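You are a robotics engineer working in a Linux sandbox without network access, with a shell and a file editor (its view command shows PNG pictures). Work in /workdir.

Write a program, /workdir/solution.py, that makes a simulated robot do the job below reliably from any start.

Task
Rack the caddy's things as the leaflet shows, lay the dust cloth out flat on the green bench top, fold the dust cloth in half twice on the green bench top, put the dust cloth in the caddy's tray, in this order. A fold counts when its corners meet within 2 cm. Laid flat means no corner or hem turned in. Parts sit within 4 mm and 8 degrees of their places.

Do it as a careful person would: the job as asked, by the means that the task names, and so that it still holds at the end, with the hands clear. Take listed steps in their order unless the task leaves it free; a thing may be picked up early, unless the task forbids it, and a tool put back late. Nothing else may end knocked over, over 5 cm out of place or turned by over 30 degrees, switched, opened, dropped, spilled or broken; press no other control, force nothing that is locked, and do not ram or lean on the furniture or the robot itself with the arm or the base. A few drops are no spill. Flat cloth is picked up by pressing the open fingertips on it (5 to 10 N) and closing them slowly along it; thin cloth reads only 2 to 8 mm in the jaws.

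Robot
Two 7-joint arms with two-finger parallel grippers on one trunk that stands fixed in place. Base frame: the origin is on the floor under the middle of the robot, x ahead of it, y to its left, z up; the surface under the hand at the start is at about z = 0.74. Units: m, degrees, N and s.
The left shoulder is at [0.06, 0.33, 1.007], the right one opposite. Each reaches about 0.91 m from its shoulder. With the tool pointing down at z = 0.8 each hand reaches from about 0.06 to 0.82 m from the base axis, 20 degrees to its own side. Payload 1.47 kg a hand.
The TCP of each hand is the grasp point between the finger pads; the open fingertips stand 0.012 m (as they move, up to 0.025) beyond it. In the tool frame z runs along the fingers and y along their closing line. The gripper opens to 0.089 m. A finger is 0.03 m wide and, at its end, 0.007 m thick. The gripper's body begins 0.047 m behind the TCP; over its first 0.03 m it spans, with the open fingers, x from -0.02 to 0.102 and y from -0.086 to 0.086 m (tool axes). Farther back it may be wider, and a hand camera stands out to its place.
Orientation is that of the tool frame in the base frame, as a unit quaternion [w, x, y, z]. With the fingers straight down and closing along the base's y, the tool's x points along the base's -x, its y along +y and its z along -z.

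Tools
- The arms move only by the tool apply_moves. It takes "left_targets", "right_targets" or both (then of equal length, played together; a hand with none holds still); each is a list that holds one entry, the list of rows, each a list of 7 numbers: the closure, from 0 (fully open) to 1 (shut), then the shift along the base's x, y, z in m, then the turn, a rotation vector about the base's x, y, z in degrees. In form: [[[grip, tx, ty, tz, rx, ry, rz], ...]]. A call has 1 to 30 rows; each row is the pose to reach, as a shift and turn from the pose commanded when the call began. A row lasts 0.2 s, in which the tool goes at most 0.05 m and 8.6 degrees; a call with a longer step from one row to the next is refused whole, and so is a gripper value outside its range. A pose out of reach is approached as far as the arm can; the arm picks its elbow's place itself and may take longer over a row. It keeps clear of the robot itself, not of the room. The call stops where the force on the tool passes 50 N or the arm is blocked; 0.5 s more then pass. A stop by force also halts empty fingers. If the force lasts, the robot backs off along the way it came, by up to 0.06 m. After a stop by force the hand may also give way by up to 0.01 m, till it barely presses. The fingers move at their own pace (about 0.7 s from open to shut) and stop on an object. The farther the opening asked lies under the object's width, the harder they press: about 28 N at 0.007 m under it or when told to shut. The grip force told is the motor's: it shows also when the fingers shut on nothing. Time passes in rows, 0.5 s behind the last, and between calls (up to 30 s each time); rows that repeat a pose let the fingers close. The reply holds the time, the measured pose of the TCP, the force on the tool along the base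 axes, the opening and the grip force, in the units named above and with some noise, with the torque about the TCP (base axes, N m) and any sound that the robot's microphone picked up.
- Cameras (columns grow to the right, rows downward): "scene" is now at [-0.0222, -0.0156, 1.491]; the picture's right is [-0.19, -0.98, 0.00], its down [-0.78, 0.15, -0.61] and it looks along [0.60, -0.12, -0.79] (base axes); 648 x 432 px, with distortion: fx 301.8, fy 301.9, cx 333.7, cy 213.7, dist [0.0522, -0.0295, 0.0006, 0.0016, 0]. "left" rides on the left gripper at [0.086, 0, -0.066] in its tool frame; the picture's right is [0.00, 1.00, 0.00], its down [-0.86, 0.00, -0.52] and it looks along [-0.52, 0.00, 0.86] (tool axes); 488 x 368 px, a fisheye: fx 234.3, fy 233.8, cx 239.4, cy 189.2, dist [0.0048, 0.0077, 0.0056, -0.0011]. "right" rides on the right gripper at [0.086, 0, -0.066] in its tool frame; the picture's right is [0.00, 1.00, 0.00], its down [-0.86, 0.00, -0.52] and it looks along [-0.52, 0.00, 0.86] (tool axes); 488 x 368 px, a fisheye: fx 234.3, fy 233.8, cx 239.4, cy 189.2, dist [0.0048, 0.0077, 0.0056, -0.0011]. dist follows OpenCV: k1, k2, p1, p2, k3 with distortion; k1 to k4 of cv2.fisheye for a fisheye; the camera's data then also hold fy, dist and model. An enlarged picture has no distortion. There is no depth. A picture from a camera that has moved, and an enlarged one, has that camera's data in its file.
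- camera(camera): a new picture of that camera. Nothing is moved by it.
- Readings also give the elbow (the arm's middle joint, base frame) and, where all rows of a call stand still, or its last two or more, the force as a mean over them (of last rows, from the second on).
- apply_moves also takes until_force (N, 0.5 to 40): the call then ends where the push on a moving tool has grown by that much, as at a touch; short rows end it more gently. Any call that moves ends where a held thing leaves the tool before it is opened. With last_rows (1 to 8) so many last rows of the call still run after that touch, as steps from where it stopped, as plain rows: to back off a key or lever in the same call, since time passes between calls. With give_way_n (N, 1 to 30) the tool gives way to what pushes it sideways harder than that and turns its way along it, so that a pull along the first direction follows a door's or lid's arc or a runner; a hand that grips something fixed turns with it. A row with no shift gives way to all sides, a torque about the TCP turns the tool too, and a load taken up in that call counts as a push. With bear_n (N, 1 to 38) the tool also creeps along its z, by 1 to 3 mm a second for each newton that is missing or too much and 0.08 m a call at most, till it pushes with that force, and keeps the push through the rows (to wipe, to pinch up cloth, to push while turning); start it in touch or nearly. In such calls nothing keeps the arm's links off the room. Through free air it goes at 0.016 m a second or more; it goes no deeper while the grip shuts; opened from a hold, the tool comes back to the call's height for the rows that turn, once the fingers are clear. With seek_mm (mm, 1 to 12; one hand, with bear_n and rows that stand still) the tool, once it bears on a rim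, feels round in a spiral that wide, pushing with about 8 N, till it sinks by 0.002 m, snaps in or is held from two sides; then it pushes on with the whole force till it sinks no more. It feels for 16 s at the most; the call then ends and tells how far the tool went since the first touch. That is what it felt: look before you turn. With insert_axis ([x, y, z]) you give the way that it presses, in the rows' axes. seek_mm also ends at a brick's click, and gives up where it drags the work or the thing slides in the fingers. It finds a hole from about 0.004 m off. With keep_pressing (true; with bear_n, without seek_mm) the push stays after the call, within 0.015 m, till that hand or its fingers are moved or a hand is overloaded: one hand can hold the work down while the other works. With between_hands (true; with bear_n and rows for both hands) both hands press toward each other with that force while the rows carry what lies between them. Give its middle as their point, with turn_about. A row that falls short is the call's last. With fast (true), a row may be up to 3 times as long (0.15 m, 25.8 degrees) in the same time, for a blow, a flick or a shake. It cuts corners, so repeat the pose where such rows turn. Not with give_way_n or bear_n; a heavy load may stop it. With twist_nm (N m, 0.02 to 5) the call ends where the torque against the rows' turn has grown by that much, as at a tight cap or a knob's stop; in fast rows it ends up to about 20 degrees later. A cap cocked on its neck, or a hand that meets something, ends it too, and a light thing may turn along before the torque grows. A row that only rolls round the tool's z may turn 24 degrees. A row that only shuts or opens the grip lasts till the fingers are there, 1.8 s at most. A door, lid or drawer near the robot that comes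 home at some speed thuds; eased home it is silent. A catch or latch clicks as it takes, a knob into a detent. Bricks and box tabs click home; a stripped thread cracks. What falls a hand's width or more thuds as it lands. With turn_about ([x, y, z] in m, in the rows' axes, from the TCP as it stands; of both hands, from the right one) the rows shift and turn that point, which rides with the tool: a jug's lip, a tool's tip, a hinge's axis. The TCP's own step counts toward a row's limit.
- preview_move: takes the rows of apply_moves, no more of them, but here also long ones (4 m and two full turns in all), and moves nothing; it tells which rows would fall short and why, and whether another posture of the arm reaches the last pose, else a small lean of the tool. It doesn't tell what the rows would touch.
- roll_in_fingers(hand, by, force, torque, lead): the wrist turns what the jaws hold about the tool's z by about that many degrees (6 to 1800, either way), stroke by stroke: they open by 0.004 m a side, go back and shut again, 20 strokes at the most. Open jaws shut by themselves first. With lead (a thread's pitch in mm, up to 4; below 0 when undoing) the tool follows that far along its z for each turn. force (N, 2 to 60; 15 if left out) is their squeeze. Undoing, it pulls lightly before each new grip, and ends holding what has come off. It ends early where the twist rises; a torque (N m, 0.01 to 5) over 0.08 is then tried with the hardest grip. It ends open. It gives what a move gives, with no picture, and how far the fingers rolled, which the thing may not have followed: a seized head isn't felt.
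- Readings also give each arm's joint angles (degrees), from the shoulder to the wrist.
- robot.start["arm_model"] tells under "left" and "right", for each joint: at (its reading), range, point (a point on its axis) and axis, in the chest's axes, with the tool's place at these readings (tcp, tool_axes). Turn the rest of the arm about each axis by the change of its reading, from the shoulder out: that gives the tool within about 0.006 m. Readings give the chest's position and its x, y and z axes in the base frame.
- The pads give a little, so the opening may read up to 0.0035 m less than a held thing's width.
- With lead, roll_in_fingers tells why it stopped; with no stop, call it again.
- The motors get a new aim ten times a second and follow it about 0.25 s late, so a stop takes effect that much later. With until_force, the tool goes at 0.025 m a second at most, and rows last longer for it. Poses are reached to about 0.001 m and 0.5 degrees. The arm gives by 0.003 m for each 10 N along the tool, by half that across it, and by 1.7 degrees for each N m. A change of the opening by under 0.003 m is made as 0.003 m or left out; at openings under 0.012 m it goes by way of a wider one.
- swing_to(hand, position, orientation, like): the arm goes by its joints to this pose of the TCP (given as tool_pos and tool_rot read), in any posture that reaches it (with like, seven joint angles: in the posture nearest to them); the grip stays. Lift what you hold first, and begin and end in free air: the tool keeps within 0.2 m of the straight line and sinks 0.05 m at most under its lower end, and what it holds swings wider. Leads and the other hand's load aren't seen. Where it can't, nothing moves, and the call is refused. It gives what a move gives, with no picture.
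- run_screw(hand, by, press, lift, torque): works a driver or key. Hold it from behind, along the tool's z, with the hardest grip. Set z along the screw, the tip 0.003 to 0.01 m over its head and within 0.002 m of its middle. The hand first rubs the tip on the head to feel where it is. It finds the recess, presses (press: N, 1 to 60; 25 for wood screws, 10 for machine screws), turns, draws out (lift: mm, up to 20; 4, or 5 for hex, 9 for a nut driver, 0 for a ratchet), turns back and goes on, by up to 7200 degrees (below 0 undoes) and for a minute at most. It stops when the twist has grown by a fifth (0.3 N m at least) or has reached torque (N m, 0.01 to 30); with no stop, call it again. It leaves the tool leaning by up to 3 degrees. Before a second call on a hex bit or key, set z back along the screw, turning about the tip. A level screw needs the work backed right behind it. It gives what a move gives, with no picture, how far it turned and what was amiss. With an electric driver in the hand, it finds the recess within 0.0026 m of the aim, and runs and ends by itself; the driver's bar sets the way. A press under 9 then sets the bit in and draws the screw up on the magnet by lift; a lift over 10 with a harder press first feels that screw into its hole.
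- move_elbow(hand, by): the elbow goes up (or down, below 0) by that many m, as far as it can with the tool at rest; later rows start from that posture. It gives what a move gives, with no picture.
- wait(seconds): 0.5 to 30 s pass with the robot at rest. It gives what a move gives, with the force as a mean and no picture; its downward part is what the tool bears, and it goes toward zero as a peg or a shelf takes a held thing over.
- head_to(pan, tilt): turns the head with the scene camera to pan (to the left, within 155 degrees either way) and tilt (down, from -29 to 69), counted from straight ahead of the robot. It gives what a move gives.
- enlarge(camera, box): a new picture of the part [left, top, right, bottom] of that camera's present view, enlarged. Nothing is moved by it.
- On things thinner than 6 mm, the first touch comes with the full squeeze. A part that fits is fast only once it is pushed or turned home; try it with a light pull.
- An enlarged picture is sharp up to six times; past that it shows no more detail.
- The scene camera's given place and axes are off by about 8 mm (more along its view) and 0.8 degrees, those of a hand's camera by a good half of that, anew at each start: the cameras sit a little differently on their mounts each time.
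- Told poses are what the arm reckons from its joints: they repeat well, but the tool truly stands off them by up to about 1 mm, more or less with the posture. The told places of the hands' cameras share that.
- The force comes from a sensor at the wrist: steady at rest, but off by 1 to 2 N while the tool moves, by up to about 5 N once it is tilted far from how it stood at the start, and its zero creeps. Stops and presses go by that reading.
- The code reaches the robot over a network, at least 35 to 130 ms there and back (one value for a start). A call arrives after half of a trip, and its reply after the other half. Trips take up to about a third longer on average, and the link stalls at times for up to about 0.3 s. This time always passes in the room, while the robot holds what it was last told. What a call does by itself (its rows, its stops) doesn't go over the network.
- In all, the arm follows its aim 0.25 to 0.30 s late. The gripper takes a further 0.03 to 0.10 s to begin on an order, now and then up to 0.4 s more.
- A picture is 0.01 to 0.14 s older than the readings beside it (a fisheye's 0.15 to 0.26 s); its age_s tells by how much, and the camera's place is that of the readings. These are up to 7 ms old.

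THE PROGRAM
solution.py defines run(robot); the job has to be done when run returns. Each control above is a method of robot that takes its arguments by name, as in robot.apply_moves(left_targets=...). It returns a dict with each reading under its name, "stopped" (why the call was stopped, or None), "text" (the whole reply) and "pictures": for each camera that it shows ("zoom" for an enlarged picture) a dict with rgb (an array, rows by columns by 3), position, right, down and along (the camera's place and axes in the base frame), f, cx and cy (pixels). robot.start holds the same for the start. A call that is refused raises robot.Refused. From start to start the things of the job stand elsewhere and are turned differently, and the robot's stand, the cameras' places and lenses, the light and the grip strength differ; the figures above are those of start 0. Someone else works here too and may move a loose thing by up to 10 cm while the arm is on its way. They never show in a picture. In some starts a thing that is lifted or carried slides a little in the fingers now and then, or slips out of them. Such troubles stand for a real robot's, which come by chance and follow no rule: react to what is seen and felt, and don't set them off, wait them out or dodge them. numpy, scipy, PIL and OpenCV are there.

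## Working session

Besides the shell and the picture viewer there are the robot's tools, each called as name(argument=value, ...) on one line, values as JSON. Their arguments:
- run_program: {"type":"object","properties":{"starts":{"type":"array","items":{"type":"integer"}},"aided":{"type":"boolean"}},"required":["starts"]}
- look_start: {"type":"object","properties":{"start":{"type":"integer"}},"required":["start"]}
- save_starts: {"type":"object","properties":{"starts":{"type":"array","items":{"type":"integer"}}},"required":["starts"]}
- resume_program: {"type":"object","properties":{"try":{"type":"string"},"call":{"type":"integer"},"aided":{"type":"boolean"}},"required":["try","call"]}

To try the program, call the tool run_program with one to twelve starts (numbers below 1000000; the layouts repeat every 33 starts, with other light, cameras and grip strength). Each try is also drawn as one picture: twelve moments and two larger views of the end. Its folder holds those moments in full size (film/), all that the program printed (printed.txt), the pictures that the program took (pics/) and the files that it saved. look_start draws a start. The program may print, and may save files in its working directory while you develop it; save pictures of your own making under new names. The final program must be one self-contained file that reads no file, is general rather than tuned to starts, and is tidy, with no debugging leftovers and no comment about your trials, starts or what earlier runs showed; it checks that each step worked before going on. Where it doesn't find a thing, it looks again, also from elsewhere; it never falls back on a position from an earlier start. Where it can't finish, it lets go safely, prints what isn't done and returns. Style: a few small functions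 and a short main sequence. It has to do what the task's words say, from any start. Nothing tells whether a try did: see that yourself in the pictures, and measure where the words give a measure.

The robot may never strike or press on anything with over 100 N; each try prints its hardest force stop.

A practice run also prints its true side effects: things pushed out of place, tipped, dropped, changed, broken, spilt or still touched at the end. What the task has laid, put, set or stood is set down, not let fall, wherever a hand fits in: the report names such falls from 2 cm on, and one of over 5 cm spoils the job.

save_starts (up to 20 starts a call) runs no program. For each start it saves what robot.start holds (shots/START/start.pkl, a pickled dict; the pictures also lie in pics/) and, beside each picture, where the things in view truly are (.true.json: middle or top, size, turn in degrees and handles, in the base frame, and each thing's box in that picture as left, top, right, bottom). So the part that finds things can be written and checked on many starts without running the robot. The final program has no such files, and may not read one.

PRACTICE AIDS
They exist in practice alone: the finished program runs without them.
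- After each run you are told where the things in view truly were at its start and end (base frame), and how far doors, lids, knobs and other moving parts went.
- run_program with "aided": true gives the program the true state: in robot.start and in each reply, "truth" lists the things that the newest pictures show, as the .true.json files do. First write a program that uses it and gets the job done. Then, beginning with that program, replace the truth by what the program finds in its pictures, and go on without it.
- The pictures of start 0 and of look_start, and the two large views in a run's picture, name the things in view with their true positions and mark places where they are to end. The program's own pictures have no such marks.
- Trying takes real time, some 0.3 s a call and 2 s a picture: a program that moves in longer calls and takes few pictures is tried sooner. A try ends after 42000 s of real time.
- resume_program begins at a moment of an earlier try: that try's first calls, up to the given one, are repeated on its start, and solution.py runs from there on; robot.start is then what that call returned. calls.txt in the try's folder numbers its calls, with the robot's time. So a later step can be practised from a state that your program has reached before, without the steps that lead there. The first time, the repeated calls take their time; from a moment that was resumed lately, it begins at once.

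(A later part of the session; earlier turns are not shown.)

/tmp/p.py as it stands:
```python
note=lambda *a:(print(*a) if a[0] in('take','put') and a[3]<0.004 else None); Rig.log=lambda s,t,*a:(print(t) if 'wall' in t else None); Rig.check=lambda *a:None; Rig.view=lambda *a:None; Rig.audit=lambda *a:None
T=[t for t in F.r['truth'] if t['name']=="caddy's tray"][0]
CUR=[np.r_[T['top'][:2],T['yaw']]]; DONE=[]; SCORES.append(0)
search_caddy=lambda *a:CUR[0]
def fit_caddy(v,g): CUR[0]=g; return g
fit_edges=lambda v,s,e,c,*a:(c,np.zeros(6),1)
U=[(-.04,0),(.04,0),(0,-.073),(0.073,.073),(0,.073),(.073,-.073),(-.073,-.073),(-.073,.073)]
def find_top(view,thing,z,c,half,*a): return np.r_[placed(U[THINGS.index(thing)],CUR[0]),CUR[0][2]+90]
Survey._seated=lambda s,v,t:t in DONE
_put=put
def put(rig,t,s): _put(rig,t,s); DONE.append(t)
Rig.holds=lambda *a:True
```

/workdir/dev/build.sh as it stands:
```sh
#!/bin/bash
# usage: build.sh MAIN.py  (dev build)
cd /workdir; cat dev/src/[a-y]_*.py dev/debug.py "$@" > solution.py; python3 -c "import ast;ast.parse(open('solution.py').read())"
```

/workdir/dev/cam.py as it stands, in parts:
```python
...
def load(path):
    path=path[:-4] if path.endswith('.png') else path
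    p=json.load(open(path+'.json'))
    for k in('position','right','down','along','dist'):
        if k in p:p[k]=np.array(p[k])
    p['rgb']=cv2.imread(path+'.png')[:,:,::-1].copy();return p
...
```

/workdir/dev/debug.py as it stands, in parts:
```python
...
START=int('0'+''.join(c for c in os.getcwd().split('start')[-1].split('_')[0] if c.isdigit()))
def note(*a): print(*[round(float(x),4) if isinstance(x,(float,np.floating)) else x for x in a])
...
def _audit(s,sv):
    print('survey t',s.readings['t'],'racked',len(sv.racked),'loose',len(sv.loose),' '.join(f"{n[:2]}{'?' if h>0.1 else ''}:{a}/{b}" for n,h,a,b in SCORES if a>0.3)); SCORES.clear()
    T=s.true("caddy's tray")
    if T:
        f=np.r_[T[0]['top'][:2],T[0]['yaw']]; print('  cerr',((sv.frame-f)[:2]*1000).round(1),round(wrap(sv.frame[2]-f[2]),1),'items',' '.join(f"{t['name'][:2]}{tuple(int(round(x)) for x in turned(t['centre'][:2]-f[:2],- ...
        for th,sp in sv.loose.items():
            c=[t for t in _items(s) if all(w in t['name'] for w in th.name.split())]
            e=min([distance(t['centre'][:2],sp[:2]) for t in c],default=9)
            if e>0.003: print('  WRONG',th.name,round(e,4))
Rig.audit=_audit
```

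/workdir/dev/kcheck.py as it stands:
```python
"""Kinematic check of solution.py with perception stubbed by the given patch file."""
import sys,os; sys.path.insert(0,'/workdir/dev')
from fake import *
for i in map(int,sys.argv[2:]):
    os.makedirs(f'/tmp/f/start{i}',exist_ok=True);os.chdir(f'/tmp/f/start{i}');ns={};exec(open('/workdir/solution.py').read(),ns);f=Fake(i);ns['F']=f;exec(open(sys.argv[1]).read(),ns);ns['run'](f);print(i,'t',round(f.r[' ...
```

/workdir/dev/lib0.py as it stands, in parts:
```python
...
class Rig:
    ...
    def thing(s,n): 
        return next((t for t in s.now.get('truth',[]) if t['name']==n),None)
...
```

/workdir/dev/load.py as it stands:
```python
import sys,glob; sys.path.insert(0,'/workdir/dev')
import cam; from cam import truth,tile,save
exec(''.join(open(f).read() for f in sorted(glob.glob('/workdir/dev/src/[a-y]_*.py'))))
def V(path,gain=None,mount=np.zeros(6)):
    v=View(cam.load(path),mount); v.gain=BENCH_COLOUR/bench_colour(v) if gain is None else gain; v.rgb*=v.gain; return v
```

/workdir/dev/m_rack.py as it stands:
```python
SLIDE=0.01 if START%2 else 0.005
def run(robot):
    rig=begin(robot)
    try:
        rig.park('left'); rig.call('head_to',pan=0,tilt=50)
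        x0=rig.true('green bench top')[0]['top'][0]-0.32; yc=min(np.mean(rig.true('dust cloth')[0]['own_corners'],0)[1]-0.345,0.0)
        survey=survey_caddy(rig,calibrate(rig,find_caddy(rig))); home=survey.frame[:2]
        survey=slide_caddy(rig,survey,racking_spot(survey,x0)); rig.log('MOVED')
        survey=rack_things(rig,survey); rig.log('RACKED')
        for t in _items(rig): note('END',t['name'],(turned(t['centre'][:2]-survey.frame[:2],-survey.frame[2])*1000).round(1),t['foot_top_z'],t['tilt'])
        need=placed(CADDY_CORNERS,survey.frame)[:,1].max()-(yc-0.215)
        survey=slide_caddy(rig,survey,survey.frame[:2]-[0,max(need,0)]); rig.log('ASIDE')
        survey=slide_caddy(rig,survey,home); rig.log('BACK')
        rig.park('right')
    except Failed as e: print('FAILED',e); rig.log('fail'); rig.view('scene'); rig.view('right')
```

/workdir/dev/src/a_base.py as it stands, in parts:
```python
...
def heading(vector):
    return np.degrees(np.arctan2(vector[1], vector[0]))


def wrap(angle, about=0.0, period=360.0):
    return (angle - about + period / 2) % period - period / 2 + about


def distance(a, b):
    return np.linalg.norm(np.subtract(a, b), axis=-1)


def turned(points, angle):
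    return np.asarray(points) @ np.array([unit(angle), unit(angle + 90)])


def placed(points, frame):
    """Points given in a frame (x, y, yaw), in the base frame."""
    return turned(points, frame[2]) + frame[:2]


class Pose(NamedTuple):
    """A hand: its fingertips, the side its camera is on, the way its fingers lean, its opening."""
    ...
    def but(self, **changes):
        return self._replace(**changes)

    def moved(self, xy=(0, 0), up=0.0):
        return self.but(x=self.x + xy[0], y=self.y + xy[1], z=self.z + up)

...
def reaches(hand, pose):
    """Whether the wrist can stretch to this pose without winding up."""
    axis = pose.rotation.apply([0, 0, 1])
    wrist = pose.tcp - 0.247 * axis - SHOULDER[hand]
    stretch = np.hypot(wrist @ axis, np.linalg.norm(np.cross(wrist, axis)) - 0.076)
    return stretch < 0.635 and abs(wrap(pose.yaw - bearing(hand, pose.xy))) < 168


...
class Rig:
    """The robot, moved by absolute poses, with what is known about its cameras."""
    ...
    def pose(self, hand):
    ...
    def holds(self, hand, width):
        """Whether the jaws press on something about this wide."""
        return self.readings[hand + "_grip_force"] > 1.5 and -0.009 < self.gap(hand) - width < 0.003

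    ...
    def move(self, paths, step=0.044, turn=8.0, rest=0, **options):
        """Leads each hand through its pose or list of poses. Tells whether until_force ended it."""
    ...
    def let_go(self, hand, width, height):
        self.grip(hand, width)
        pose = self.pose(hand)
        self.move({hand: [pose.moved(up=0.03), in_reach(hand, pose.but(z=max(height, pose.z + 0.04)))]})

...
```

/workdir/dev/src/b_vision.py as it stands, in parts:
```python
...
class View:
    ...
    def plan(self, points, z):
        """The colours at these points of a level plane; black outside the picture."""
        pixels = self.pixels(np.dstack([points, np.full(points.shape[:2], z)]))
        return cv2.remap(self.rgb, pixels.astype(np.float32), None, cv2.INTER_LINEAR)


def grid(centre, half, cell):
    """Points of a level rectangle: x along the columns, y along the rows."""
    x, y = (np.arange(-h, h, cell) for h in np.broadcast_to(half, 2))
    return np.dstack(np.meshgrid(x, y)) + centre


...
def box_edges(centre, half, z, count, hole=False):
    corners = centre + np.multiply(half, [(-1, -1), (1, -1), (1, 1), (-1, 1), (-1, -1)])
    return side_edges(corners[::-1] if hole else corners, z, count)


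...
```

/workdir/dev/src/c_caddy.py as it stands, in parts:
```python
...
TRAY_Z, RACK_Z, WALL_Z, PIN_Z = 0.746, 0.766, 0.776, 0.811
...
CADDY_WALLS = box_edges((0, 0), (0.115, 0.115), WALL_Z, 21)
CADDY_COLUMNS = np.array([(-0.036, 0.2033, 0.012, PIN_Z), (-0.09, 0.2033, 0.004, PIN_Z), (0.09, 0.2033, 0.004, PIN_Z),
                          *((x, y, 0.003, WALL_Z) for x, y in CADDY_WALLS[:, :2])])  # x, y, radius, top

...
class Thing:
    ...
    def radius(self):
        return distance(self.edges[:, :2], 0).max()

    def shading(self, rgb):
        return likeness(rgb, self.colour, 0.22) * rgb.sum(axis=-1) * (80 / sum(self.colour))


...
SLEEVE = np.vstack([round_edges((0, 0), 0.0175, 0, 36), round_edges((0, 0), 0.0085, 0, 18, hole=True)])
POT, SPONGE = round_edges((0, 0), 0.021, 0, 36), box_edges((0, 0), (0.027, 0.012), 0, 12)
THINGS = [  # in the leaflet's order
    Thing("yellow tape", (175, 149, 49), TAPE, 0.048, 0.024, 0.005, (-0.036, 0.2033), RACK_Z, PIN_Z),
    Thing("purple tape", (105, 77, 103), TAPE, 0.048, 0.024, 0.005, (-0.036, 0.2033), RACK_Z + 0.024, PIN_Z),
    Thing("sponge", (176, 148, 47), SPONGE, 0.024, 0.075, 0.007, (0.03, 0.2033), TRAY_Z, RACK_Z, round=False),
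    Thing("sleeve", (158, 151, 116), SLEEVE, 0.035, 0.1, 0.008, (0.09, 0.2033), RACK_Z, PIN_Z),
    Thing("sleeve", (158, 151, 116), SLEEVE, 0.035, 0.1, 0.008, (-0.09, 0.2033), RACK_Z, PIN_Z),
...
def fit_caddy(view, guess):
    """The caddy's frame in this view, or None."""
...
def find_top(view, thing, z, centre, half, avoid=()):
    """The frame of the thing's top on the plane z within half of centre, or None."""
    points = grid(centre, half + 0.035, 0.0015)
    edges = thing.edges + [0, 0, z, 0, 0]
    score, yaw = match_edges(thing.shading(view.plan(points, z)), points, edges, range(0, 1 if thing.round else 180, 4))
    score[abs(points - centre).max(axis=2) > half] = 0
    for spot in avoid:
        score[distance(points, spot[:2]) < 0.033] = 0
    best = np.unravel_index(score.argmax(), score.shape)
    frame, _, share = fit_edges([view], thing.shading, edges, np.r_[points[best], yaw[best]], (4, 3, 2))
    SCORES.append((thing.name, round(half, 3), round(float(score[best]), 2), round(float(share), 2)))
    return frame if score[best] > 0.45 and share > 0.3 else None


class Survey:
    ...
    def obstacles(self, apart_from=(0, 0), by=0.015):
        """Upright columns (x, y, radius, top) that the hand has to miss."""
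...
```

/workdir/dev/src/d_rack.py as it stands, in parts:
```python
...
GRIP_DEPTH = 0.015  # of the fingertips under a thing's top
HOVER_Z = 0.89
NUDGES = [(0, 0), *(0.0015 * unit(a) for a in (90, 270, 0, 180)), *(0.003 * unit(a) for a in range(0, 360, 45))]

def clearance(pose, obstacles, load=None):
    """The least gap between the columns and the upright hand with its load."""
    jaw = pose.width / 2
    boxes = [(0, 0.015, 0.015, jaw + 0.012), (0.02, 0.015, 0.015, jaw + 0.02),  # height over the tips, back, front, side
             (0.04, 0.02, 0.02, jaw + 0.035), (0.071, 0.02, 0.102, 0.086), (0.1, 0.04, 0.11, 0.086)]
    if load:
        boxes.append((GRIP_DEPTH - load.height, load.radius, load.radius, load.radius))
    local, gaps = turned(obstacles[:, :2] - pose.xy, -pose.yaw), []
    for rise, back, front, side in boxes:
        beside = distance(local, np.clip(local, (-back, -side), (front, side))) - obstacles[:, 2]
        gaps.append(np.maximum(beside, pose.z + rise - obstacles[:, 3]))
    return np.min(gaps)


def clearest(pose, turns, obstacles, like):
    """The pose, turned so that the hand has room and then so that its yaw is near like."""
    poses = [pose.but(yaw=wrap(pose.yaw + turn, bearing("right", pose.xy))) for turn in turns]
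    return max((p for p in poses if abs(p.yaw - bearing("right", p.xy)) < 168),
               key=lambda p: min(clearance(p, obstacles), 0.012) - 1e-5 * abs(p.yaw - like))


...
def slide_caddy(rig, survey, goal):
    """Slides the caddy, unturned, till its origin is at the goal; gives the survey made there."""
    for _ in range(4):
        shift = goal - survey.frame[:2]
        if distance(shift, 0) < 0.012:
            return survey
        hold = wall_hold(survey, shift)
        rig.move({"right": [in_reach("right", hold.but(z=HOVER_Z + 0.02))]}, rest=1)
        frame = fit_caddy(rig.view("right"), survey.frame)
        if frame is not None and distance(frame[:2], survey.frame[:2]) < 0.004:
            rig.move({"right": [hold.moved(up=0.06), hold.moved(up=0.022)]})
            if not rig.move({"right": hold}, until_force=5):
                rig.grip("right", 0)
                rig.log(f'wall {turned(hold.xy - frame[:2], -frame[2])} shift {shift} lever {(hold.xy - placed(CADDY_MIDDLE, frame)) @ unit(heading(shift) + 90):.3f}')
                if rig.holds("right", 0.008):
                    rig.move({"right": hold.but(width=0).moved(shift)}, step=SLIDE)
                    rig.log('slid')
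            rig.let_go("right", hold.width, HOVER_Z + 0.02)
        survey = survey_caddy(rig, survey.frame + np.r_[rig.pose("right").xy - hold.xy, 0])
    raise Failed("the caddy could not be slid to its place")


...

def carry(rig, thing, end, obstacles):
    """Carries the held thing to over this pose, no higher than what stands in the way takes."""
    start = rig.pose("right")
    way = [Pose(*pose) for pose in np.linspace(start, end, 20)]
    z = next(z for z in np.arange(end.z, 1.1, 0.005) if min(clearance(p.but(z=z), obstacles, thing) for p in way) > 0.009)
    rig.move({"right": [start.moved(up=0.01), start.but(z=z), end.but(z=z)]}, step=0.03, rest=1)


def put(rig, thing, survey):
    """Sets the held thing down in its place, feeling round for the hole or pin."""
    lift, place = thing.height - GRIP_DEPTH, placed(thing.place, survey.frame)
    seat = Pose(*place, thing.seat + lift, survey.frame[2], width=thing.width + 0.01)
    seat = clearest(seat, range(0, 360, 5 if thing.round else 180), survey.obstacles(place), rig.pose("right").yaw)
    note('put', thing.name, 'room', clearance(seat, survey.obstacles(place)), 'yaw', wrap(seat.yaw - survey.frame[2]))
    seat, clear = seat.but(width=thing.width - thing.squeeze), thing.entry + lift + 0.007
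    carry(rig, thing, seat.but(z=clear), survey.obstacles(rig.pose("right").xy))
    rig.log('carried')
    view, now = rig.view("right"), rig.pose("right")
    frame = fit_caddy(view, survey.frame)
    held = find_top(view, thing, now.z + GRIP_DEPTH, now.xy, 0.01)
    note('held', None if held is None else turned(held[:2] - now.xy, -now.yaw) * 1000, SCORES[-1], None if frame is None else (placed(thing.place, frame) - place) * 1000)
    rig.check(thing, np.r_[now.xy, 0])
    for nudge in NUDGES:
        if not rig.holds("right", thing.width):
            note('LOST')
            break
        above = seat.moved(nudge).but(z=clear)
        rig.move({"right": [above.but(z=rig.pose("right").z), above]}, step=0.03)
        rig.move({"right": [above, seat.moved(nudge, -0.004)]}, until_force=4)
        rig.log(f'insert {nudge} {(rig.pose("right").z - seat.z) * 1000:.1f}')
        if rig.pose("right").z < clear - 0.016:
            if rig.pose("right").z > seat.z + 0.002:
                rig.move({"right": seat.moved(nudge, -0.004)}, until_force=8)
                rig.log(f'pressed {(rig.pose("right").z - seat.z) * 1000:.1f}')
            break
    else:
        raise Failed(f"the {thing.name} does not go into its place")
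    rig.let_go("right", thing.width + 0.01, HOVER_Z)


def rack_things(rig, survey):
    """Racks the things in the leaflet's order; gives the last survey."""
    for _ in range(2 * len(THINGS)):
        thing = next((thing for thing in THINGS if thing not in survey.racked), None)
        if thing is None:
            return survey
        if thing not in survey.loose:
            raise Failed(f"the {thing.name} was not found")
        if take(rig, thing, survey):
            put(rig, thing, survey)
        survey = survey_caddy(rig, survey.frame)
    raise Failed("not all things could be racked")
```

View /tmp/a.png

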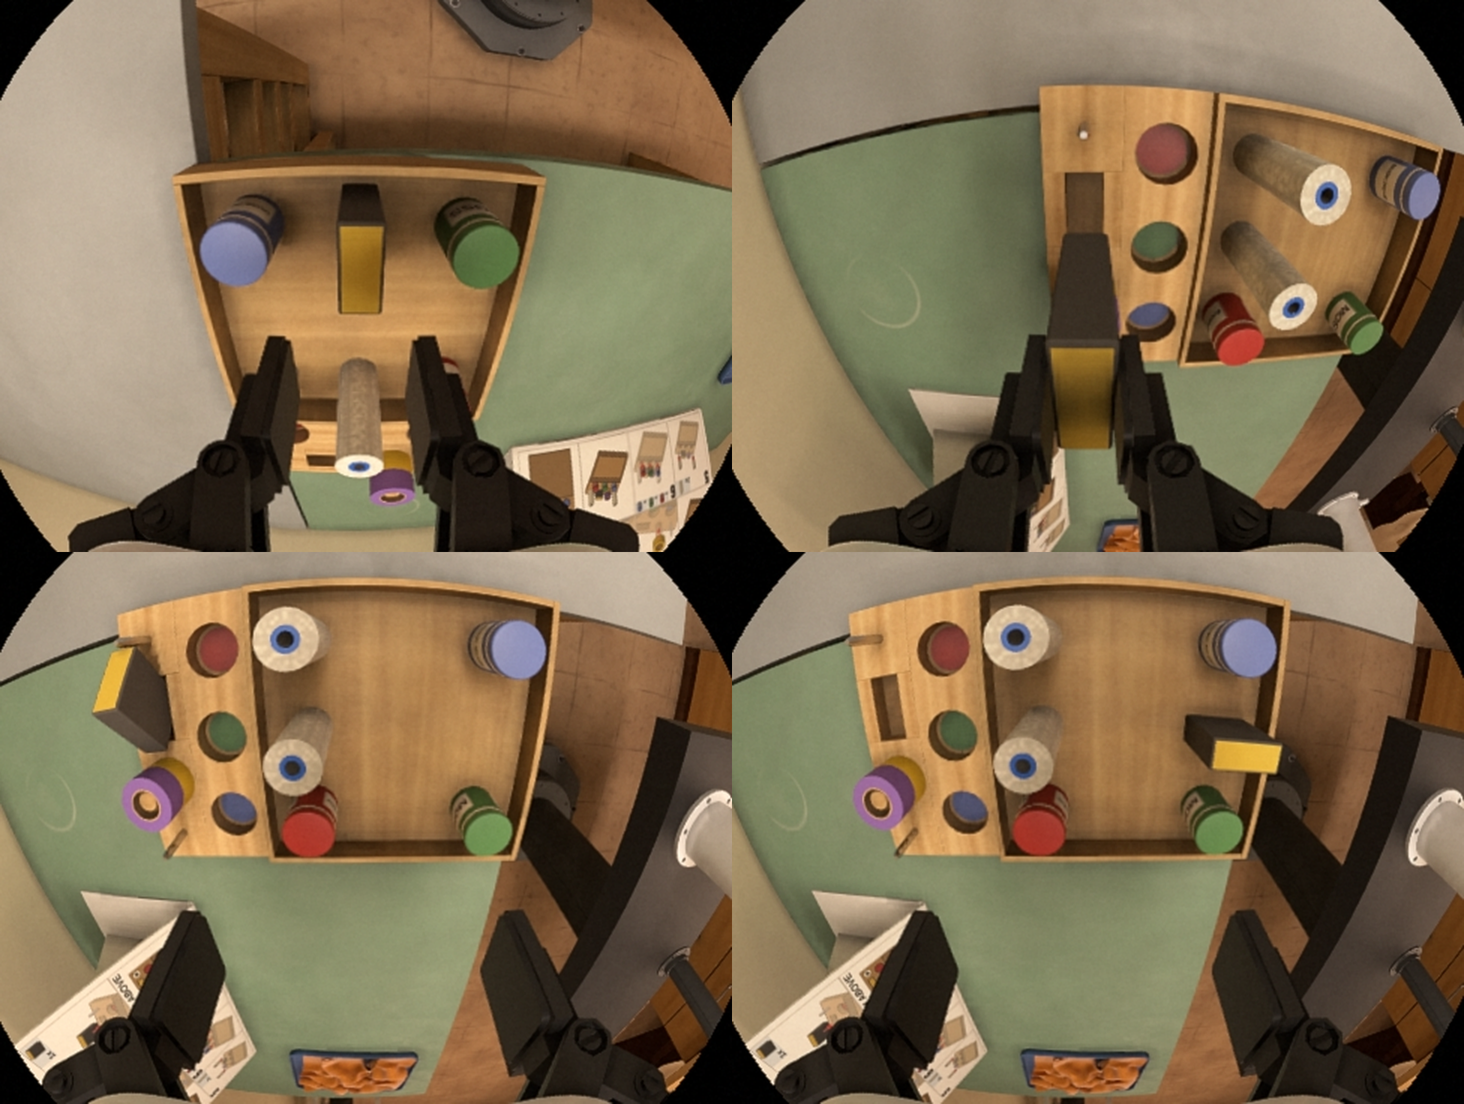

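```bash
cd /workdir/dev; cat > rl.py <<'E'
from load import *
import re,json
np.set_printoptions(suppress=True,precision=4,linewidth=200)
SCORES=[]; note=lambda *a:None
def runviews(d,cam='right'):
    log=open(d+'/log.txt').read(); m=re.search(r'mount \[(.*?)\]',log); mount=np.array(m[1].split(),float)/1000
    P=sorted(glob.glob(d+f'/pics/*_{cam}.png'))[1:]; g=V(P[0]).gain
    return [V(p,g,mount) for p in P],P,log
E
python3 - <<'E'
import sys; sys.path.insert(0,'/workdir/dev')
from rl import *
import rl,load
load.SCORES=SCORES; load.note=note
sp=THINGS[2]
for s in (109,101,110,117,120,99):
    d=f'/workdir/runs/017_start{s}'; vs,P,log=runviews(d); print(s,re.search(r'mount.*',log)[0])
    fr=np.array(re.search(r'caddy \[(.*?)\]',log)[1].split(),float)
    # all views: caddy frame per view
    out=[]
    for v,p in zip(vs,P):
        f=fit_caddy(v,fr)
        if f is None: continue
        fr=f; out.append((p[-13:-10],round(heading(-v.axes[1])-f[2])%360,round(v.position[2],2),*((placed((.03,.2033),f))*1000).round(1)))
    print(' '.join(f'{o[0]}:y{o[1]},z{o[2]},{o[3]},{o[4]}' for o in out))
    v=vs[3]; f=fit_caddy(v,np.array(re.search(r'caddy \[(.*?)\]',log)[1].split(),float)); c=placed((0,-.073),f)
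    pts=grid((0,0),0.04,0.0002); pl=sp.shading(v.plan(placed(pts,np.r_[c,f[2]]),0.821)); m=pl>0.5*np.median(pl[180:220,190:210])
    n,lab=cv2.connectedComponents(m.astype(np.uint8)); r=cv2.minAreaRect(np.argwhere(lab==lab[200,200]).astype(np.float32)); print('  yellow',np.array(r[1])*.2,np.array(r[0])*.2-40)
E
```

```text
109 mount [ 2.7664 -1.1746  5.2207 -3.9583  5.946   3.1468] 0.9319
008:y77,z1.04,727.6,-477.3 011:y356,z1.04,727.8,-477.3 015:y156,z1.04,728.0,-477.3 018:y0,z1.04,727.7,-476.7 020:y270,z1.0,727.6,-477.1 030:y1,z1.04,715.5,-480.1 033:y297,z0.98,715.5,-479.9 039:y345,z0.96,715.1,-479.5 046:y0,z1.04,714.2,-479.8 049:y292,z0.98,715.8,-479.8 055:y305,z0.96,715.4,-479.8 062:y0,z1.04,715.4,-479.5 065:y270,z0.98,714.9,-479.8 071:y0,z1.01,715.1,-480.0 105:y0,z1.04,715.1,-479.6 109:y180,z1.04,715.8,-479.8 111:y90,z1.04,715.9,-479.5 115:y288,z1.04,715.5,-479.9 117:y288,z1.04,715.4,-480.0
  yellow [18. 47.] [-0.1  0.2]
101 mount [ 1.6534 -0.2692 -3.5246  0.1892  0.2086 -0.5353] 0.9101
008:y267,z1.04,489.3,-371.2 011:y187,z1.04,489.1,-371.5 013:y348,z1.04,489.2,-371.3 017:y180,z1.04,489.1,-371.5 020:y270,z1.0,488.5,-370.1 030:y179,z1.04,463.5,-377.2 032:y256,z0.98,463.7,-375.9 039:y225,z0.96,464.2,-377.3 046:y180,z1.04,463.6,-376.7 049:y246,z0.98,463.2,-375.7 055:y235,z0.96,464.2,-377.4 062:y180,z1.04,464.7,-376.7 065:y271,z0.98,464.2,-375.2 067:y180,z1.04,463.5,-376.9 070:y270,z0.98,464.1,-375.4 072:y180,z1.04,463.5,-379.0 075:y271,z0.98,463.9,-375.9 081:y0,z1.01,463.6,-377.6 107:y180,z1.04,463.2,-377.2 111:y0,z1.04,463.3,-377.1 113:y270,z1.04,463.6,-376.1 116:y116,z1.04,463.8,-376.8 118:y116,z1.04,463.7,-376.5
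  yellow [18.  47.2] [-0.2  0. ]
110 mount [-3.2701 -2.0756  4.4864 -6.0074 -4.665  -1.6895] 0.9181
008:y148,z1.04,656.4,-306.9 011:y69,z1.04,656.5,-306.7 015:y228,z1.04,656.3,-306.9 017:y180,z1.04,656.0,-306.7 020:y253,z0.98,655.6,-306.8 026:y225,z0.96,656.6,-305.5 033:y180,z1.04,656.1,-306.0 036:y243,z0.98,656.0,-307.4 042:y236,z0.96,655.8,-305.8 050:y180,z1.04,656.5,-306.8 052:y270,z0.98,654.7,-307.2 055:y180,z1.04,656.6,-306.5 057:y269,z0.98,655.6,-306.7 064:y180,z1.01,656.9,-306.0 087:y180,z1.04,654.8,-306.8 091:y359,z1.04,656.2,-306.9 095:y270,z1.04,656.1,-307.1 099:y90,z1.04,656.5,-306.7 101:y90,z1.04,656.5,-307.0
  yellow [18.8318 48.2412] [-0.0862  0.2994]
117 mount [-3.0631  3.7686 -1.3685 -5.5579  4.1577  3.3943] 0.8599
009:y201,z1.04,597.9,-275.0 011:y122,z1.04,597.9,-274.7 014:y281,z1.04,597.4,-274.7 016:y180,z1.04,598.8,-274.9 019:y270,z1.0,597.2,-274.4 028:y179,z1.04,577.4,-285.3 031:y252,z0.98,577.1,-284.3 037:y225,z0.96,577.3,-285.6 046:y180,z1.04,576.8,-284.8 048:y242,z0.98,576.2,-284.8 055:y235,z0.96,576.5,-285.6 062:y180,z1.04,576.4,-284.1 071:y180,z1.01,576.2,-285.2 107:y180,z1.04,576.3,-286.2 111:y352,z1.04,575.1,-284.5 113:y270,z1.04,576.0,-285.4 117:y90,z1.04,575.7,-285.5 119:y90,z1.04,575.4,-285.4
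  yellow [22.2038 51.409 ] [-0.2622  0.6005]
120 mount [ 2.4253  0.7663 -6.9804 -4.9037 -1.2068 -1.43  ] 0.896
008:y40,z1.04,844.1,-457.2 011:y319,z1.04,844.2,-457.1 013:y119,z1.04,844.2,-457.3 016:y0,z1.04,844.0,-457.4 018:y270,z1.0,843.8,-456.5 030:y359,z1.04,692.8,-452.1 032:y297,z0.98,692.2,-451.5 039:y350,z0.96,692.1,-452.6 046:y0,z1.04,692.8,-451.7 049:y297,z0.98,692.1,-451.7 055:y305,z0.96,692.3,-452.3 062:y0,z1.04,692.4,-452.3 065:y277,z0.98,691.5,-451.8 071:y0,z1.01,693.2,-452.0 101:y0,z1.04,692.4,-452.0 105:y180,z1.04,692.4,-451.6 107:y90,z1.04,692.1,-451.4 111:y270,z1.04,692.4,-451.9 113:y270,z1.04,692.5,-452.1
  yellow [47.4133 20.1547] [ 0.2366 -0.3338]
99 mount [-2.2066 -1.6992  0.4358 -2.3825  1.3107  1.5493] 0.9225
008:y94,z1.04,732.6,-419.1 011:y14,z1.04,732.7,-419.0 013:y174,z1.04,732.7,-419.3 016:y180,z1.04,732.0,-418.8 018:y252,z0.98,732.2,-418.6 025:y225,z0.96,732.8,-419.7 032:y180,z1.04,732.1,-419.0 035:y242,z0.98,732.2,-418.5 041:y235,z0.96,731.9,-419.2 048:y180,z1.04,732.6,-418.3 051:y91,z0.98,733.1,-418.6 057:y180,z1.01,732.2,-419.7 090:y180,z0.91,732.7,-420.1
  yellow [47.2404 17.7317] [0.1493 0.0658]
```

```bash
cd /workdir/runs; f(){ sed 's/, /,/g; s/ {}//; s/\([^0-9]\)0\.\([0-9]\)/\1.\2/g' | cut -c1-200; }; grep -v "^caddy" 017_start125/log.txt | sed -n '16,48p' | f; echo; grep -E "NOT WHERE|LOST|STOPPED|WRONG" 017_*/log.txt | grep -v "125\|WRONG sponge" | cut -c1-160; grep -hE "truth (yel|pur)" 017_*/log.txt | awk '$NF<999' | grep -v "top 0.77 " | awk '{print $(NF-6)-$(NF-4)}' | tr '\n' ' '
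```

```text
held None ('yellow tape',.01,.17,.62) [ .7618 -1.5403]
  truth yellow tape off [.4 0. ] top .882 tip .8662 tilt 0 yaw -107.0
insert (0,0) .3 t=58.1 r:[.7172,-.152,.7753] [141.0,-.0,-.0] F[.4,.4,1.1] T[-.04,.0,.01] w.0476 g16.7 
survey t 62.5 racked 1 loose 7 ye:.77/.94 ye:.73/.9 pu?:.83/1.0 sp?:.64/.88 sl?:.8/1.0 sl?:.79/.97 bl?:.84/1.0 gr?:.83/1.0 re?:.77/.81
  cerr [-.4 -.8] .0 items bl(74,-71) gr(-76,-78) pu(42,3) re(-74,72) ro(0,74) ro(73,78) sa(-1,-75) ye(-37,203)
  WRONG sponge .0045
take purple tape room .005 yaw -115.9863
  truth purple tape off [ .8 -.1] top .77 tip .8896 tilt 0 yaw -83.0
gripped t=71.5 r:[.5256,-.2513,.7551] [160.0,-.0,-.0] F[-.2,.4,.9] T[-.06,-.02,.02] w.048 g16.8 
put purple tape room .012 yaw -125.0
STOPPED stopped in row 10 (right hand): the held thing left the tool; the commanded pose is now the measured one
carried t=75.8 r:[.7156,-.1533,.8667] [151.0,-.0,.0] F[.1,-.1,.0] T[.02,.02,.0] w.0428 g.0 
held None ('purple tape',.01,.02,.0) [1.7569 .3219]
  truth purple tape off [116.6  91.7] top .77 tip .8667 tilt 180 yaw 61.0
LOST
survey t 80.5 racked 1 loose 6 pu:.83/1.0 ye:.73/.9 pu?:.82/1.0 sp?:.63/.92 sl?:.79/1.0 bl?:.84/.95 gr?:.82/1.0 re?:.77/.89
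  cerr [-.2 -1.1] .3 items bl(74,-71) gr(-76,-78) pu(43,77)T180 re(-75,72) ro(-43,95)T62 ro(84,76) sa(-1,-75) ye(-37,203)
  WRONG sponge .0045
survey t 88.0 racked 1 loose 6 ye:.7/.87 pu?:.8/.87 sp?:.61/.88 sl?:.83/.95 sl?:.33/.4 bl?:.85/1.0 gr?:.8/1.0 re?:.59/1.0
  cerr [ .7 -.3] .2 items bl(74,-71) gr(-76,-78) pu(43,77)T180 re(-75,72) ro(-43,95)T62 ro(84,76) sa(-1,-75) ye(-37,203)
  WRONG sponge .0061
  WRONG green pot .0042
survey t 97.2 racked 1 loose 6 ye:.68/.76 pu?:.81/1.0 sp?:.65/.65 sl?:.81/1.0 sl?:.34/.4 bl?:.87/1.0 gr?:.48/.58 re?:.66/1.0
  cerr [ .7 -.5] .0 items bl(74,-71) gr(-76,-78) pu(43,77)T180 re(-75,72) ro(-43,95)T62 ro(84,76) sa(-1,-75) ye(-37,203)
  WRONG sponge .0049
survey t 104.0 racked 0 loose 6 pu?:.84/1.0 sp?:.61/.61 sl?:.83/1.0 bl?:.83/1.0 gr?:.81/.9 re?:.78/.83
  cerr [ .4 -.7] .2 items bl(74,-71) gr(-76,-78) pu(43,77)T180 re(-75,72) ro(-43,95)T62 ro(84,76) sa(-1,-75) ye(-37,203)
  WRONG sponge .0056
  WRONG blue pot .0035
take purple tape room -.003 yaw 148.7895
  truth purple tape off [ 1.1 -.6] top .77 tip .8901 tilt 180 yaw 61.0
survey t 115.0 racked 1 loose 6 pu:.8/1.0 ye:.73/.93 pu?:.81/1.0 sp?:.62/.88 sl?:.8/1.0 bl?:.84/1.0 gr?:.82/1.0 re?:.77/.89
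  cerr [ .2 -.8] .1 items bl(74,-71) gr(-76,-78) pu(43,77)T180 re(-75,72) ro(-43,95)T62 ro(84,76) sa(-1,-75) ye(-37,203)

017_start101/log.txt:  WRONG blue pot 0.004
017_start101/log.txt:  WRONG green pot 0.0035
017_start101/log.txt:  WRONG blue pot 0.003
017_start101/log.txt:  WRONG green pot 0.0039
017_start101/log.txt:  WRONG green pot 0.0036
017_start101/log.txt:  WRONG green pot 0.0033
017_start101/log.txt:NOT WHERE SEEN ('sponge', 0.01, 0.67, 0.61)
017_start101/log.txt:  WRONG green pot 0.0033
017_start101/log.txt:NOT WHERE SEEN ('sponge', 0.01, 0.67, 0.64)
017_start101/log.txt:  WRONG blue pot 0.0041
017_start101/log.txt:  WRONG green pot 0.0041
017_start101/log.txt:  WRONG red pot 0.0035
017_start101/log.txt:  WRONG blue pot 0.003
017_start101/log.txt:  WRONG green pot 0.0039
017_start101/log.txt:  WRONG green pot 0.0042
017_start101/log.txt:  WRONG green pot 0.0033
017_start101/log.txt:  WRONG green pot 0.0033
017_start104/log.txt:  WRONG green pot 0.0031
017_start104/log.txt:  WRONG blue pot 0.0042
017_start104/log.txt:  WRONG green pot 0.0045
017_start104/log.txt:  WRONG blue pot 0.0031
017_start104/log.txt:  WRONG green pot 0.004
017_start104/log.txt:  WRONG blue pot 0.0034
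017_start110/log.txt:  WRONG purple tape 0.0034
017_start110/log.txt:  WRONG blue pot 0.0033
017_start110/log.txt:  WRONG purple tape 0.0035
017_start110/log.txt:  WRONG blue pot 0.0031
017_start110/log.txt:NOT WHERE SEEN ('sponge', 0.01, 0.63, 0.58)
017_start112/log.txt:NOT WHERE SEEN ('sponge', 0.01, 0.66, 0.25)
017_start112/log.txt:NOT WHERE SEEN ('sponge', 0.01, 0.65, 0.28)
017_start117/log.txt:  WRONG red pot 0.0031
017_start130/log.txt:  WRONG yellow tape 0.0032
017_start130/log.txt:  WRONG sleeve 0.0034
017_start130/log.txt:  WRONG sleeve 0.0037
017_start130/log.txt:  WRONG sleeve 0.0035
017_start130/log.txt:  WRONG sleeve 0.0036
017_start130/log.txt:  WRONG blue pot 0.003
017_start130/log.txt:  WRONG green pot 0.0035
017_start130/log.txt:  WRONG sleeve 0.0031
017_start130/log.txt:  WRONG sleeve 0.0031
017_start130/log.txt:  WRONG sleeve 0.0035
017_start130/log.txt:  WRONG green pot 0.0032
017_start130/log.txt:  WRONG sleeve 0.0036
017_start130/log.txt:  WRONG sleeve 0.0038
017_start130/log.txt:  WRONG green pot 0.0036
017_start130/log.txt:  WRONG green pot 0.0039
017_start130/log.txt:  WRONG green pot 0.004
017_start130/log.txt:  WRONG sleeve 0.0035
017_start130/log.txt:  WRONG sleeve 0.004
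017_start130/log.txt:  WRONG blue pot 0.0036
017_start130/log.txt:  WRONG green pot 0.0054
017_start130/log.txt:  WRONG red pot 0.0034
0.0157 0.016 0.0168 0.015 0.0157 0.0152 0.0153 0.0148 0.0153 0.0164 0.0144 0.0152 0.0151 0.0154 0.0158 0.0151 0.0146 0.015 0.0164 0.0145 0.0157 0.0162 0.0164 
```

```bash
cd /workdir/dev; python3 - <<'E'
s=open('src/c_caddy.py').read()
s=s.replace("box_edges((0, 0), (0.027, 0.012), 0, 12)","box_edges((0, 0), (0.024, 0.009), 0, 12)")
s=s.replace("return distance(self.edges[:, :2], 0).max()","return self.width / 2 if self.round else 0.029")
s=s.replace('''                          *((x, y, 0.003, WALL_Z) for x, y in CADDY_WALLS[:, :2])])  # x, y, radius, top''',
'''                          *((x, y, 0.003, WALL_Z) for x, y in CADDY_WALLS[:, :2]),  # x, y, radius, top
                          *((x, 0.174, 0.062, RACK_Z) for x in (-0.06, 0, 0.06))])''')
s=s.replace("share > 0.3 else None","share > 0.45 else None")
open('src/c_caddy.py','w').write(s)
s=open('src/d_rack.py').read()
a=s.index("def clearance("); b=s.index("def clearest(")
s=s[:a]+'''def gaps(pose, obstacles, load=None):
    """How far each part of the upright hand, and its load, is beside and over each column."""
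    jaw = pose.width / 2
    parts = [(0, 0.015, 0.015, jaw + 0.012), (0.02, 0.015, 0.015, jaw + 0.02),  # height over the tips, back, front, side
             (0.04, 0.02, 0.02, jaw + 0.035), (0.071, 0.02, 0.102, 0.086), (0.1, 0.04, 0.11, 0.086)]
    if load:
        parts.append((GRIP_DEPTH - load.height, load.radius, load.radius, load.width / 2))
    rise, back, front, side = np.array(parts).T[..., None]
    x, y = turned(obstacles[:, :2] - pose.xy, -pose.yaw).T
    return np.hypot(x - x.clip(-back, front), y - y.clip(-side, side)) - obstacles[:, 2], pose.z + rise - obstacles[:, 3]


def clearance(pose, obstacles):
    return np.maximum(*gaps(pose, obstacles)).min()


'''+s[b:]
a=s.index("def carry("); b=s.index("def rack_things(")
s=s[:a]+'''def carry(rig, thing, end, obstacles):
    """Carries the held thing to over this pose, on the way that lets it stay lowest."""
    start = rig.pose("right").moved(up=0.012)

    def way(via):
        poses = [Pose(*p).but(z=start.z) for p in (*np.linspace(start, via, 9), *np.linspace(via, end, 9)[1:])]
        lifts = [np.max(0.012 - over, where=beside < 0.008, initial=0) for beside, over in (gaps(p, obstacles, thing) for p in poses)]
        lifts = np.maximum.accumulate([0, *lifts[1:], end.z - start.z])
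        return [p.moved(up=lift) for k, p in enumerate(poses) for lift in lifts[k:k + 2]]

    def cost(poses):
        return distance(np.diff(poses, axis=0)[:, :2], 0) @ (np.array(poses)[1:, 2] - start.z + 0.02)

    vias = [start.but(x=x, y=y, yaw=yaw) for x, y in grid((start.xy + end.xy) / 2, 0.061, 0.015).reshape(-1, 2)
            for yaw in np.linspace(start.yaw, end.yaw, 3) if reaches("right", Pose(x, y, end.z, yaw))]
    poses = min(map(way, vias), key=cost)
    rig.move({"right": [p for p, q in zip(poses, [None, *poses]) if p != q]}, step=0.025, rest=1)


def insert(rig, thing, seat):
    """Lowers the held thing into its place, feeling round for the hole or pin; tells whether it went in."""
    entry = seat.moved(up=thing.entry - thing.seat)
    for nudge in NUDGES:
        if not rig.holds("right", thing.width):
            note('LOST')
            return False
        above = entry.moved(nudge, 0.008)
        rig.move({"right": [rig.pose("right").but(z=max(above.z, rig.pose("right").z)), above]}, step=0.02)
        if not rig.move({"right": entry.moved(nudge, -0.007)}, step=0.002, until_force=3):
            rig.move({"right": seat.moved(nudge, -0.002)}, until_force=6)
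        rig.log(f'insert {nudge} {(rig.pose("right").z - seat.z) * 1000:.1f}')
        if rig.pose("right").z < entry.z - 0.008:
            return True
    rig.move({"right": entry.moved(up=0.008)})
    return False


def put(rig, thing, survey):
    """Sets the held thing down in its place or, failing that, back where it stood."""
    origin, place = rig.pose("right"), placed(thing.place, survey.frame)
    seat = Pose(*place, thing.seat + thing.height - GRIP_DEPTH, survey.frame[2], width=thing.width + 0.01)
    seat = clearest(seat, range(0, 360, 5 if thing.round else 180), survey.obstacles(place), origin.yaw)
    note('put', thing.name, 'room', clearance(seat, survey.obstacles(place)), 'yaw', wrap(seat.yaw - survey.frame[2]))
    seat = seat.but(width=origin.width)
    carry(rig, thing, seat.moved(up=thing.entry - thing.seat + 0.012), survey.obstacles(origin.xy))
    rig.log('carried')
    view, now = rig.view("right"), rig.pose("right")
    frame = fit_caddy(view, survey.frame)
    held = find_top(view, thing, now.z + GRIP_DEPTH, now.xy, 0.01)
    note('held', None if held is None else turned(held[:2] - now.xy, -now.yaw) * 1000, SCORES[-1], None if frame is None else (placed(thing.place, frame) - place) * 1000)
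    rig.check(thing, np.r_[now.xy, 0])
    if frame is not None and distance(placed(thing.place, frame), place) < 0.003:
        seat = seat.moved((placed(thing.place, frame) - place) / 2)
    if not insert(rig, thing, seat) and rig.holds("right", thing.width):
        note('PUT BACK')
        carry(rig, thing, origin, survey.obstacles(origin.xy))
        rig.move({"right": origin.moved(up=-0.003)}, until_force=4)
    rig.let_go("right", thing.width + 0.01, HOVER_Z)


'''+s[b:]
s=s.replace(", step=SLIDE)",", step=0.012)")
open('src/d_rack.py','w').write(s)
s=open('m_rack.py').read().replace("SLIDE=0.01 if START%2 else 0.005\n","")
open('m_rack.py','w').write(s)
s=open('debug.py').read().replace("if e>0.003","if e>0.006")
open('debug.py','w').write(s)
E
./build.sh dev/m_rack.py; cat >> /tmp/p.py <<'E'
_mv=Rig.move
def mv(s,p,step=0.044,*a,**k):
    if step==0.025 and len(sys.argv)==3: print(len(p['right']),[(*(turned(q.xy-CUR[0][:2],-CUR[0][2])*1000).round().astype(int).tolist(),round(q.z*1000),round(wrap(q.yaw-CUR[0][2]))) for q in p['right'][::3]+p['right'][-1:]])
    return _mv(s,p,step,*a,**k)
Rig.move=mv
E
time python3 kcheck.py /tmp/p.py 26 | cut -c1-220;  for i in $(seq 0 32); do echo $i; done | xargs -P 6 -I{} sh -c 'python3 kcheck.py /tmp/p.py {} > /tmp/k{}.txt 2>&1'; grep -hE "UNREACH|Error|FAILED" /tmp/k*.txt | cut -c1-150
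```

```text
wall [-0.115   0.0209] shift [-0.07 -0.02] lever -0.120
20 [(-40, 0, 767, -110), (-44, 11, 823, -113), (-54, 44, 823, -122), (-65, 77, 823, -132), (-60, 117, 823, -135), (-52, 146, 832, -135), (-40, 189, 832, -135), (-36, 203, 832, -135)]
21 [(40, 0, 767, -120), (37, 10, 818, -121), (34, 19, 838, -121), (32, 29, 858, -122), (29, 39, 867, -122), (4, 100, 867, -123), (-20, 162, 867, -124), (-36, 203, 867, -125)]
19 [(0, -73, 818, 90), (10, -39, 818, 73), (21, -5, 818, 56), (28, 18, 858, 45), (28, 64, 918, 34), (29, 134, 918, 17), (30, 203, 918, 0), (30, 203, 918, 0)]
19 [(73, 73, 843, -180), (75, 85, 873, -180), (78, 104, 873, -180), (81, 122, 873, -180), (85, 153, 873, -180), (87, 173, 908, -180), (90, 203, 908, -180), (90, 203, 908, -180)]
19 [(0, 73, 843, -180), (-22, 97, 873, -180), (-54, 134, 873, -180), (-87, 170, 873, -180), (-88, 178, 908, -180), (-89, 191, 908, -180), (-90, 203, 908, -180), (-90, 203, 908, -180)]
18 [(73, -73, 799, -180), (42, -15, 799, -180), (10, 43, 799, -180), (-10, 82, 829, -180), (-33, 106, 829, -146), (-57, 131, 829, -112), (-72, 147, 829, -90)]
18 [(-73, -73, 799, -180), (-47, -16, 799, -180), (-20, 41, 799, -180), (-3, 79, 829, -180), (-2, 104, 829, -150), (-1, 130, 829, -120), (0, 147, 829, -100)]
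18 [(-73, 73, 799, -140), (-35, 74, 799, -125), (3, 76, 799, -110), (28, 77, 829, -100), (45, 103, 829, -100), (61, 129, 829, -100), (72, 147, 829, -100)]
wall [-0.115   0.0627] shift [ 0.     -0.1881] lever -0.002
wall [0.115  0.0105] shift [0.07   0.2081] lever -0.001
26 t 218 calls 121 bad 0
real	0m3.614s
user	0m3.696s
sys	0m0.100s
```

```bash
cd /workdir/dev; sed -i 's/where=beside < 0.008/where=beside < 0.006/; s/@ (np.array(poses)\[1:, 2\] - start.z + 0.02)/@ (np.array(poses)[1:, 2] - start.z + 0.03) ** 3/; s/0.061, 0.015).reshape/0.09, 0.0125).reshape/' src/d_rack.py; ./build.sh dev/m_rack.py; time python3 kcheck.py /tmp/p.py 26 | cut -c1-220;  for i in $(seq 0 32); do echo $i; done | xargs -P 6 -I{} sh -c 'python3 kcheck.py /tmp/p.py {} > /tmp/k{}.txt 2>&1'; grep -hE "UNREACH|Error|FAILED" /tmp/k*.txt | cut -c1-150
```

```text
wall [-0.115   0.0209] shift [-0.07 -0.02] lever -0.120
22 [(-40, 0, 767, -110), (-56, 7, 768, -110), (-72, 14, 788, -110), (-87, 21, 797, -110), (-103, 29, 823, -110), (-78, 94, 823, -119), (-53, 160, 823, -129), (-36, 203, 832, -135), (-36, 203, 832, -135)]
20 [(40, 0, 767, -120), (-8, 7, 767, -120), (-41, 11, 774, -120), (-73, 16, 823, -120), (-76, 64, 823, -121), (-56, 134, 823, -123), (-43, 180, 832, -124), (-36, 203, 832, -125)]
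19 [(0, -73, 818, 90), (-22, -20, 818, 73), (-43, 33, 818, 56), (-57, 68, 874, 45), (-25, 119, 874, 28), (8, 169, 874, 11), (30, 203, 886, 0), (30, 203, 886, 0)]
19 [(73, 73, 843, -180), (76, 92, 873, -180), (80, 120, 873, -180), (85, 148, 873, -180), (87, 169, 873, -180), (88, 183, 908, -180), (90, 203, 908, -180), (90, 203, 908, -180)]
19 [(0, 73, 843, -180), (-20, 96, 873, -180), (-49, 129, 873, -180), (-78, 163, 873, -180), (-81, 173, 908, -180), (-86, 188, 908, -180), (-90, 203, 908, -180), (-90, 203, 908, -180)]
18 [(73, -73, 799, -180), (43, -14, 799, -180), (14, 45, 799, -180), (-6, 85, 829, -180), (-31, 108, 829, -146), (-56, 131, 829, -112), (-72, 147, 829, -90)]
18 [(-73, -73, 799, -180), (-48, -15, 799, -180), (-23, 44, 799, -180), (-6, 82, 829, -180), (-4, 107, 829, -150), (-1, 131, 829, -120), (0, 147, 829, -100)]
18 [(-73, 73, 799, -140), (-22, 75, 799, -125), (29, 77, 799, -110), (62, 78, 829, -100), (66, 104, 829, -100), (70, 130, 829, -100), (72, 147, 829, -100)]
wall [-0.115   0.0627] shift [ 0.     -0.1881] lever -0.002
wall [0.115  0.0105] shift [0.07   0.2081] lever -0.001
26 t 217 calls 121 bad 0
UNREACHABLE call 104 right [ 0.673 -0.581  0.934] 0.003 [-173.  -56.  120.   59.   45.   86.  -42.]
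real	0m5.971s
user	0m6.057s
sys	0m0.110s
```

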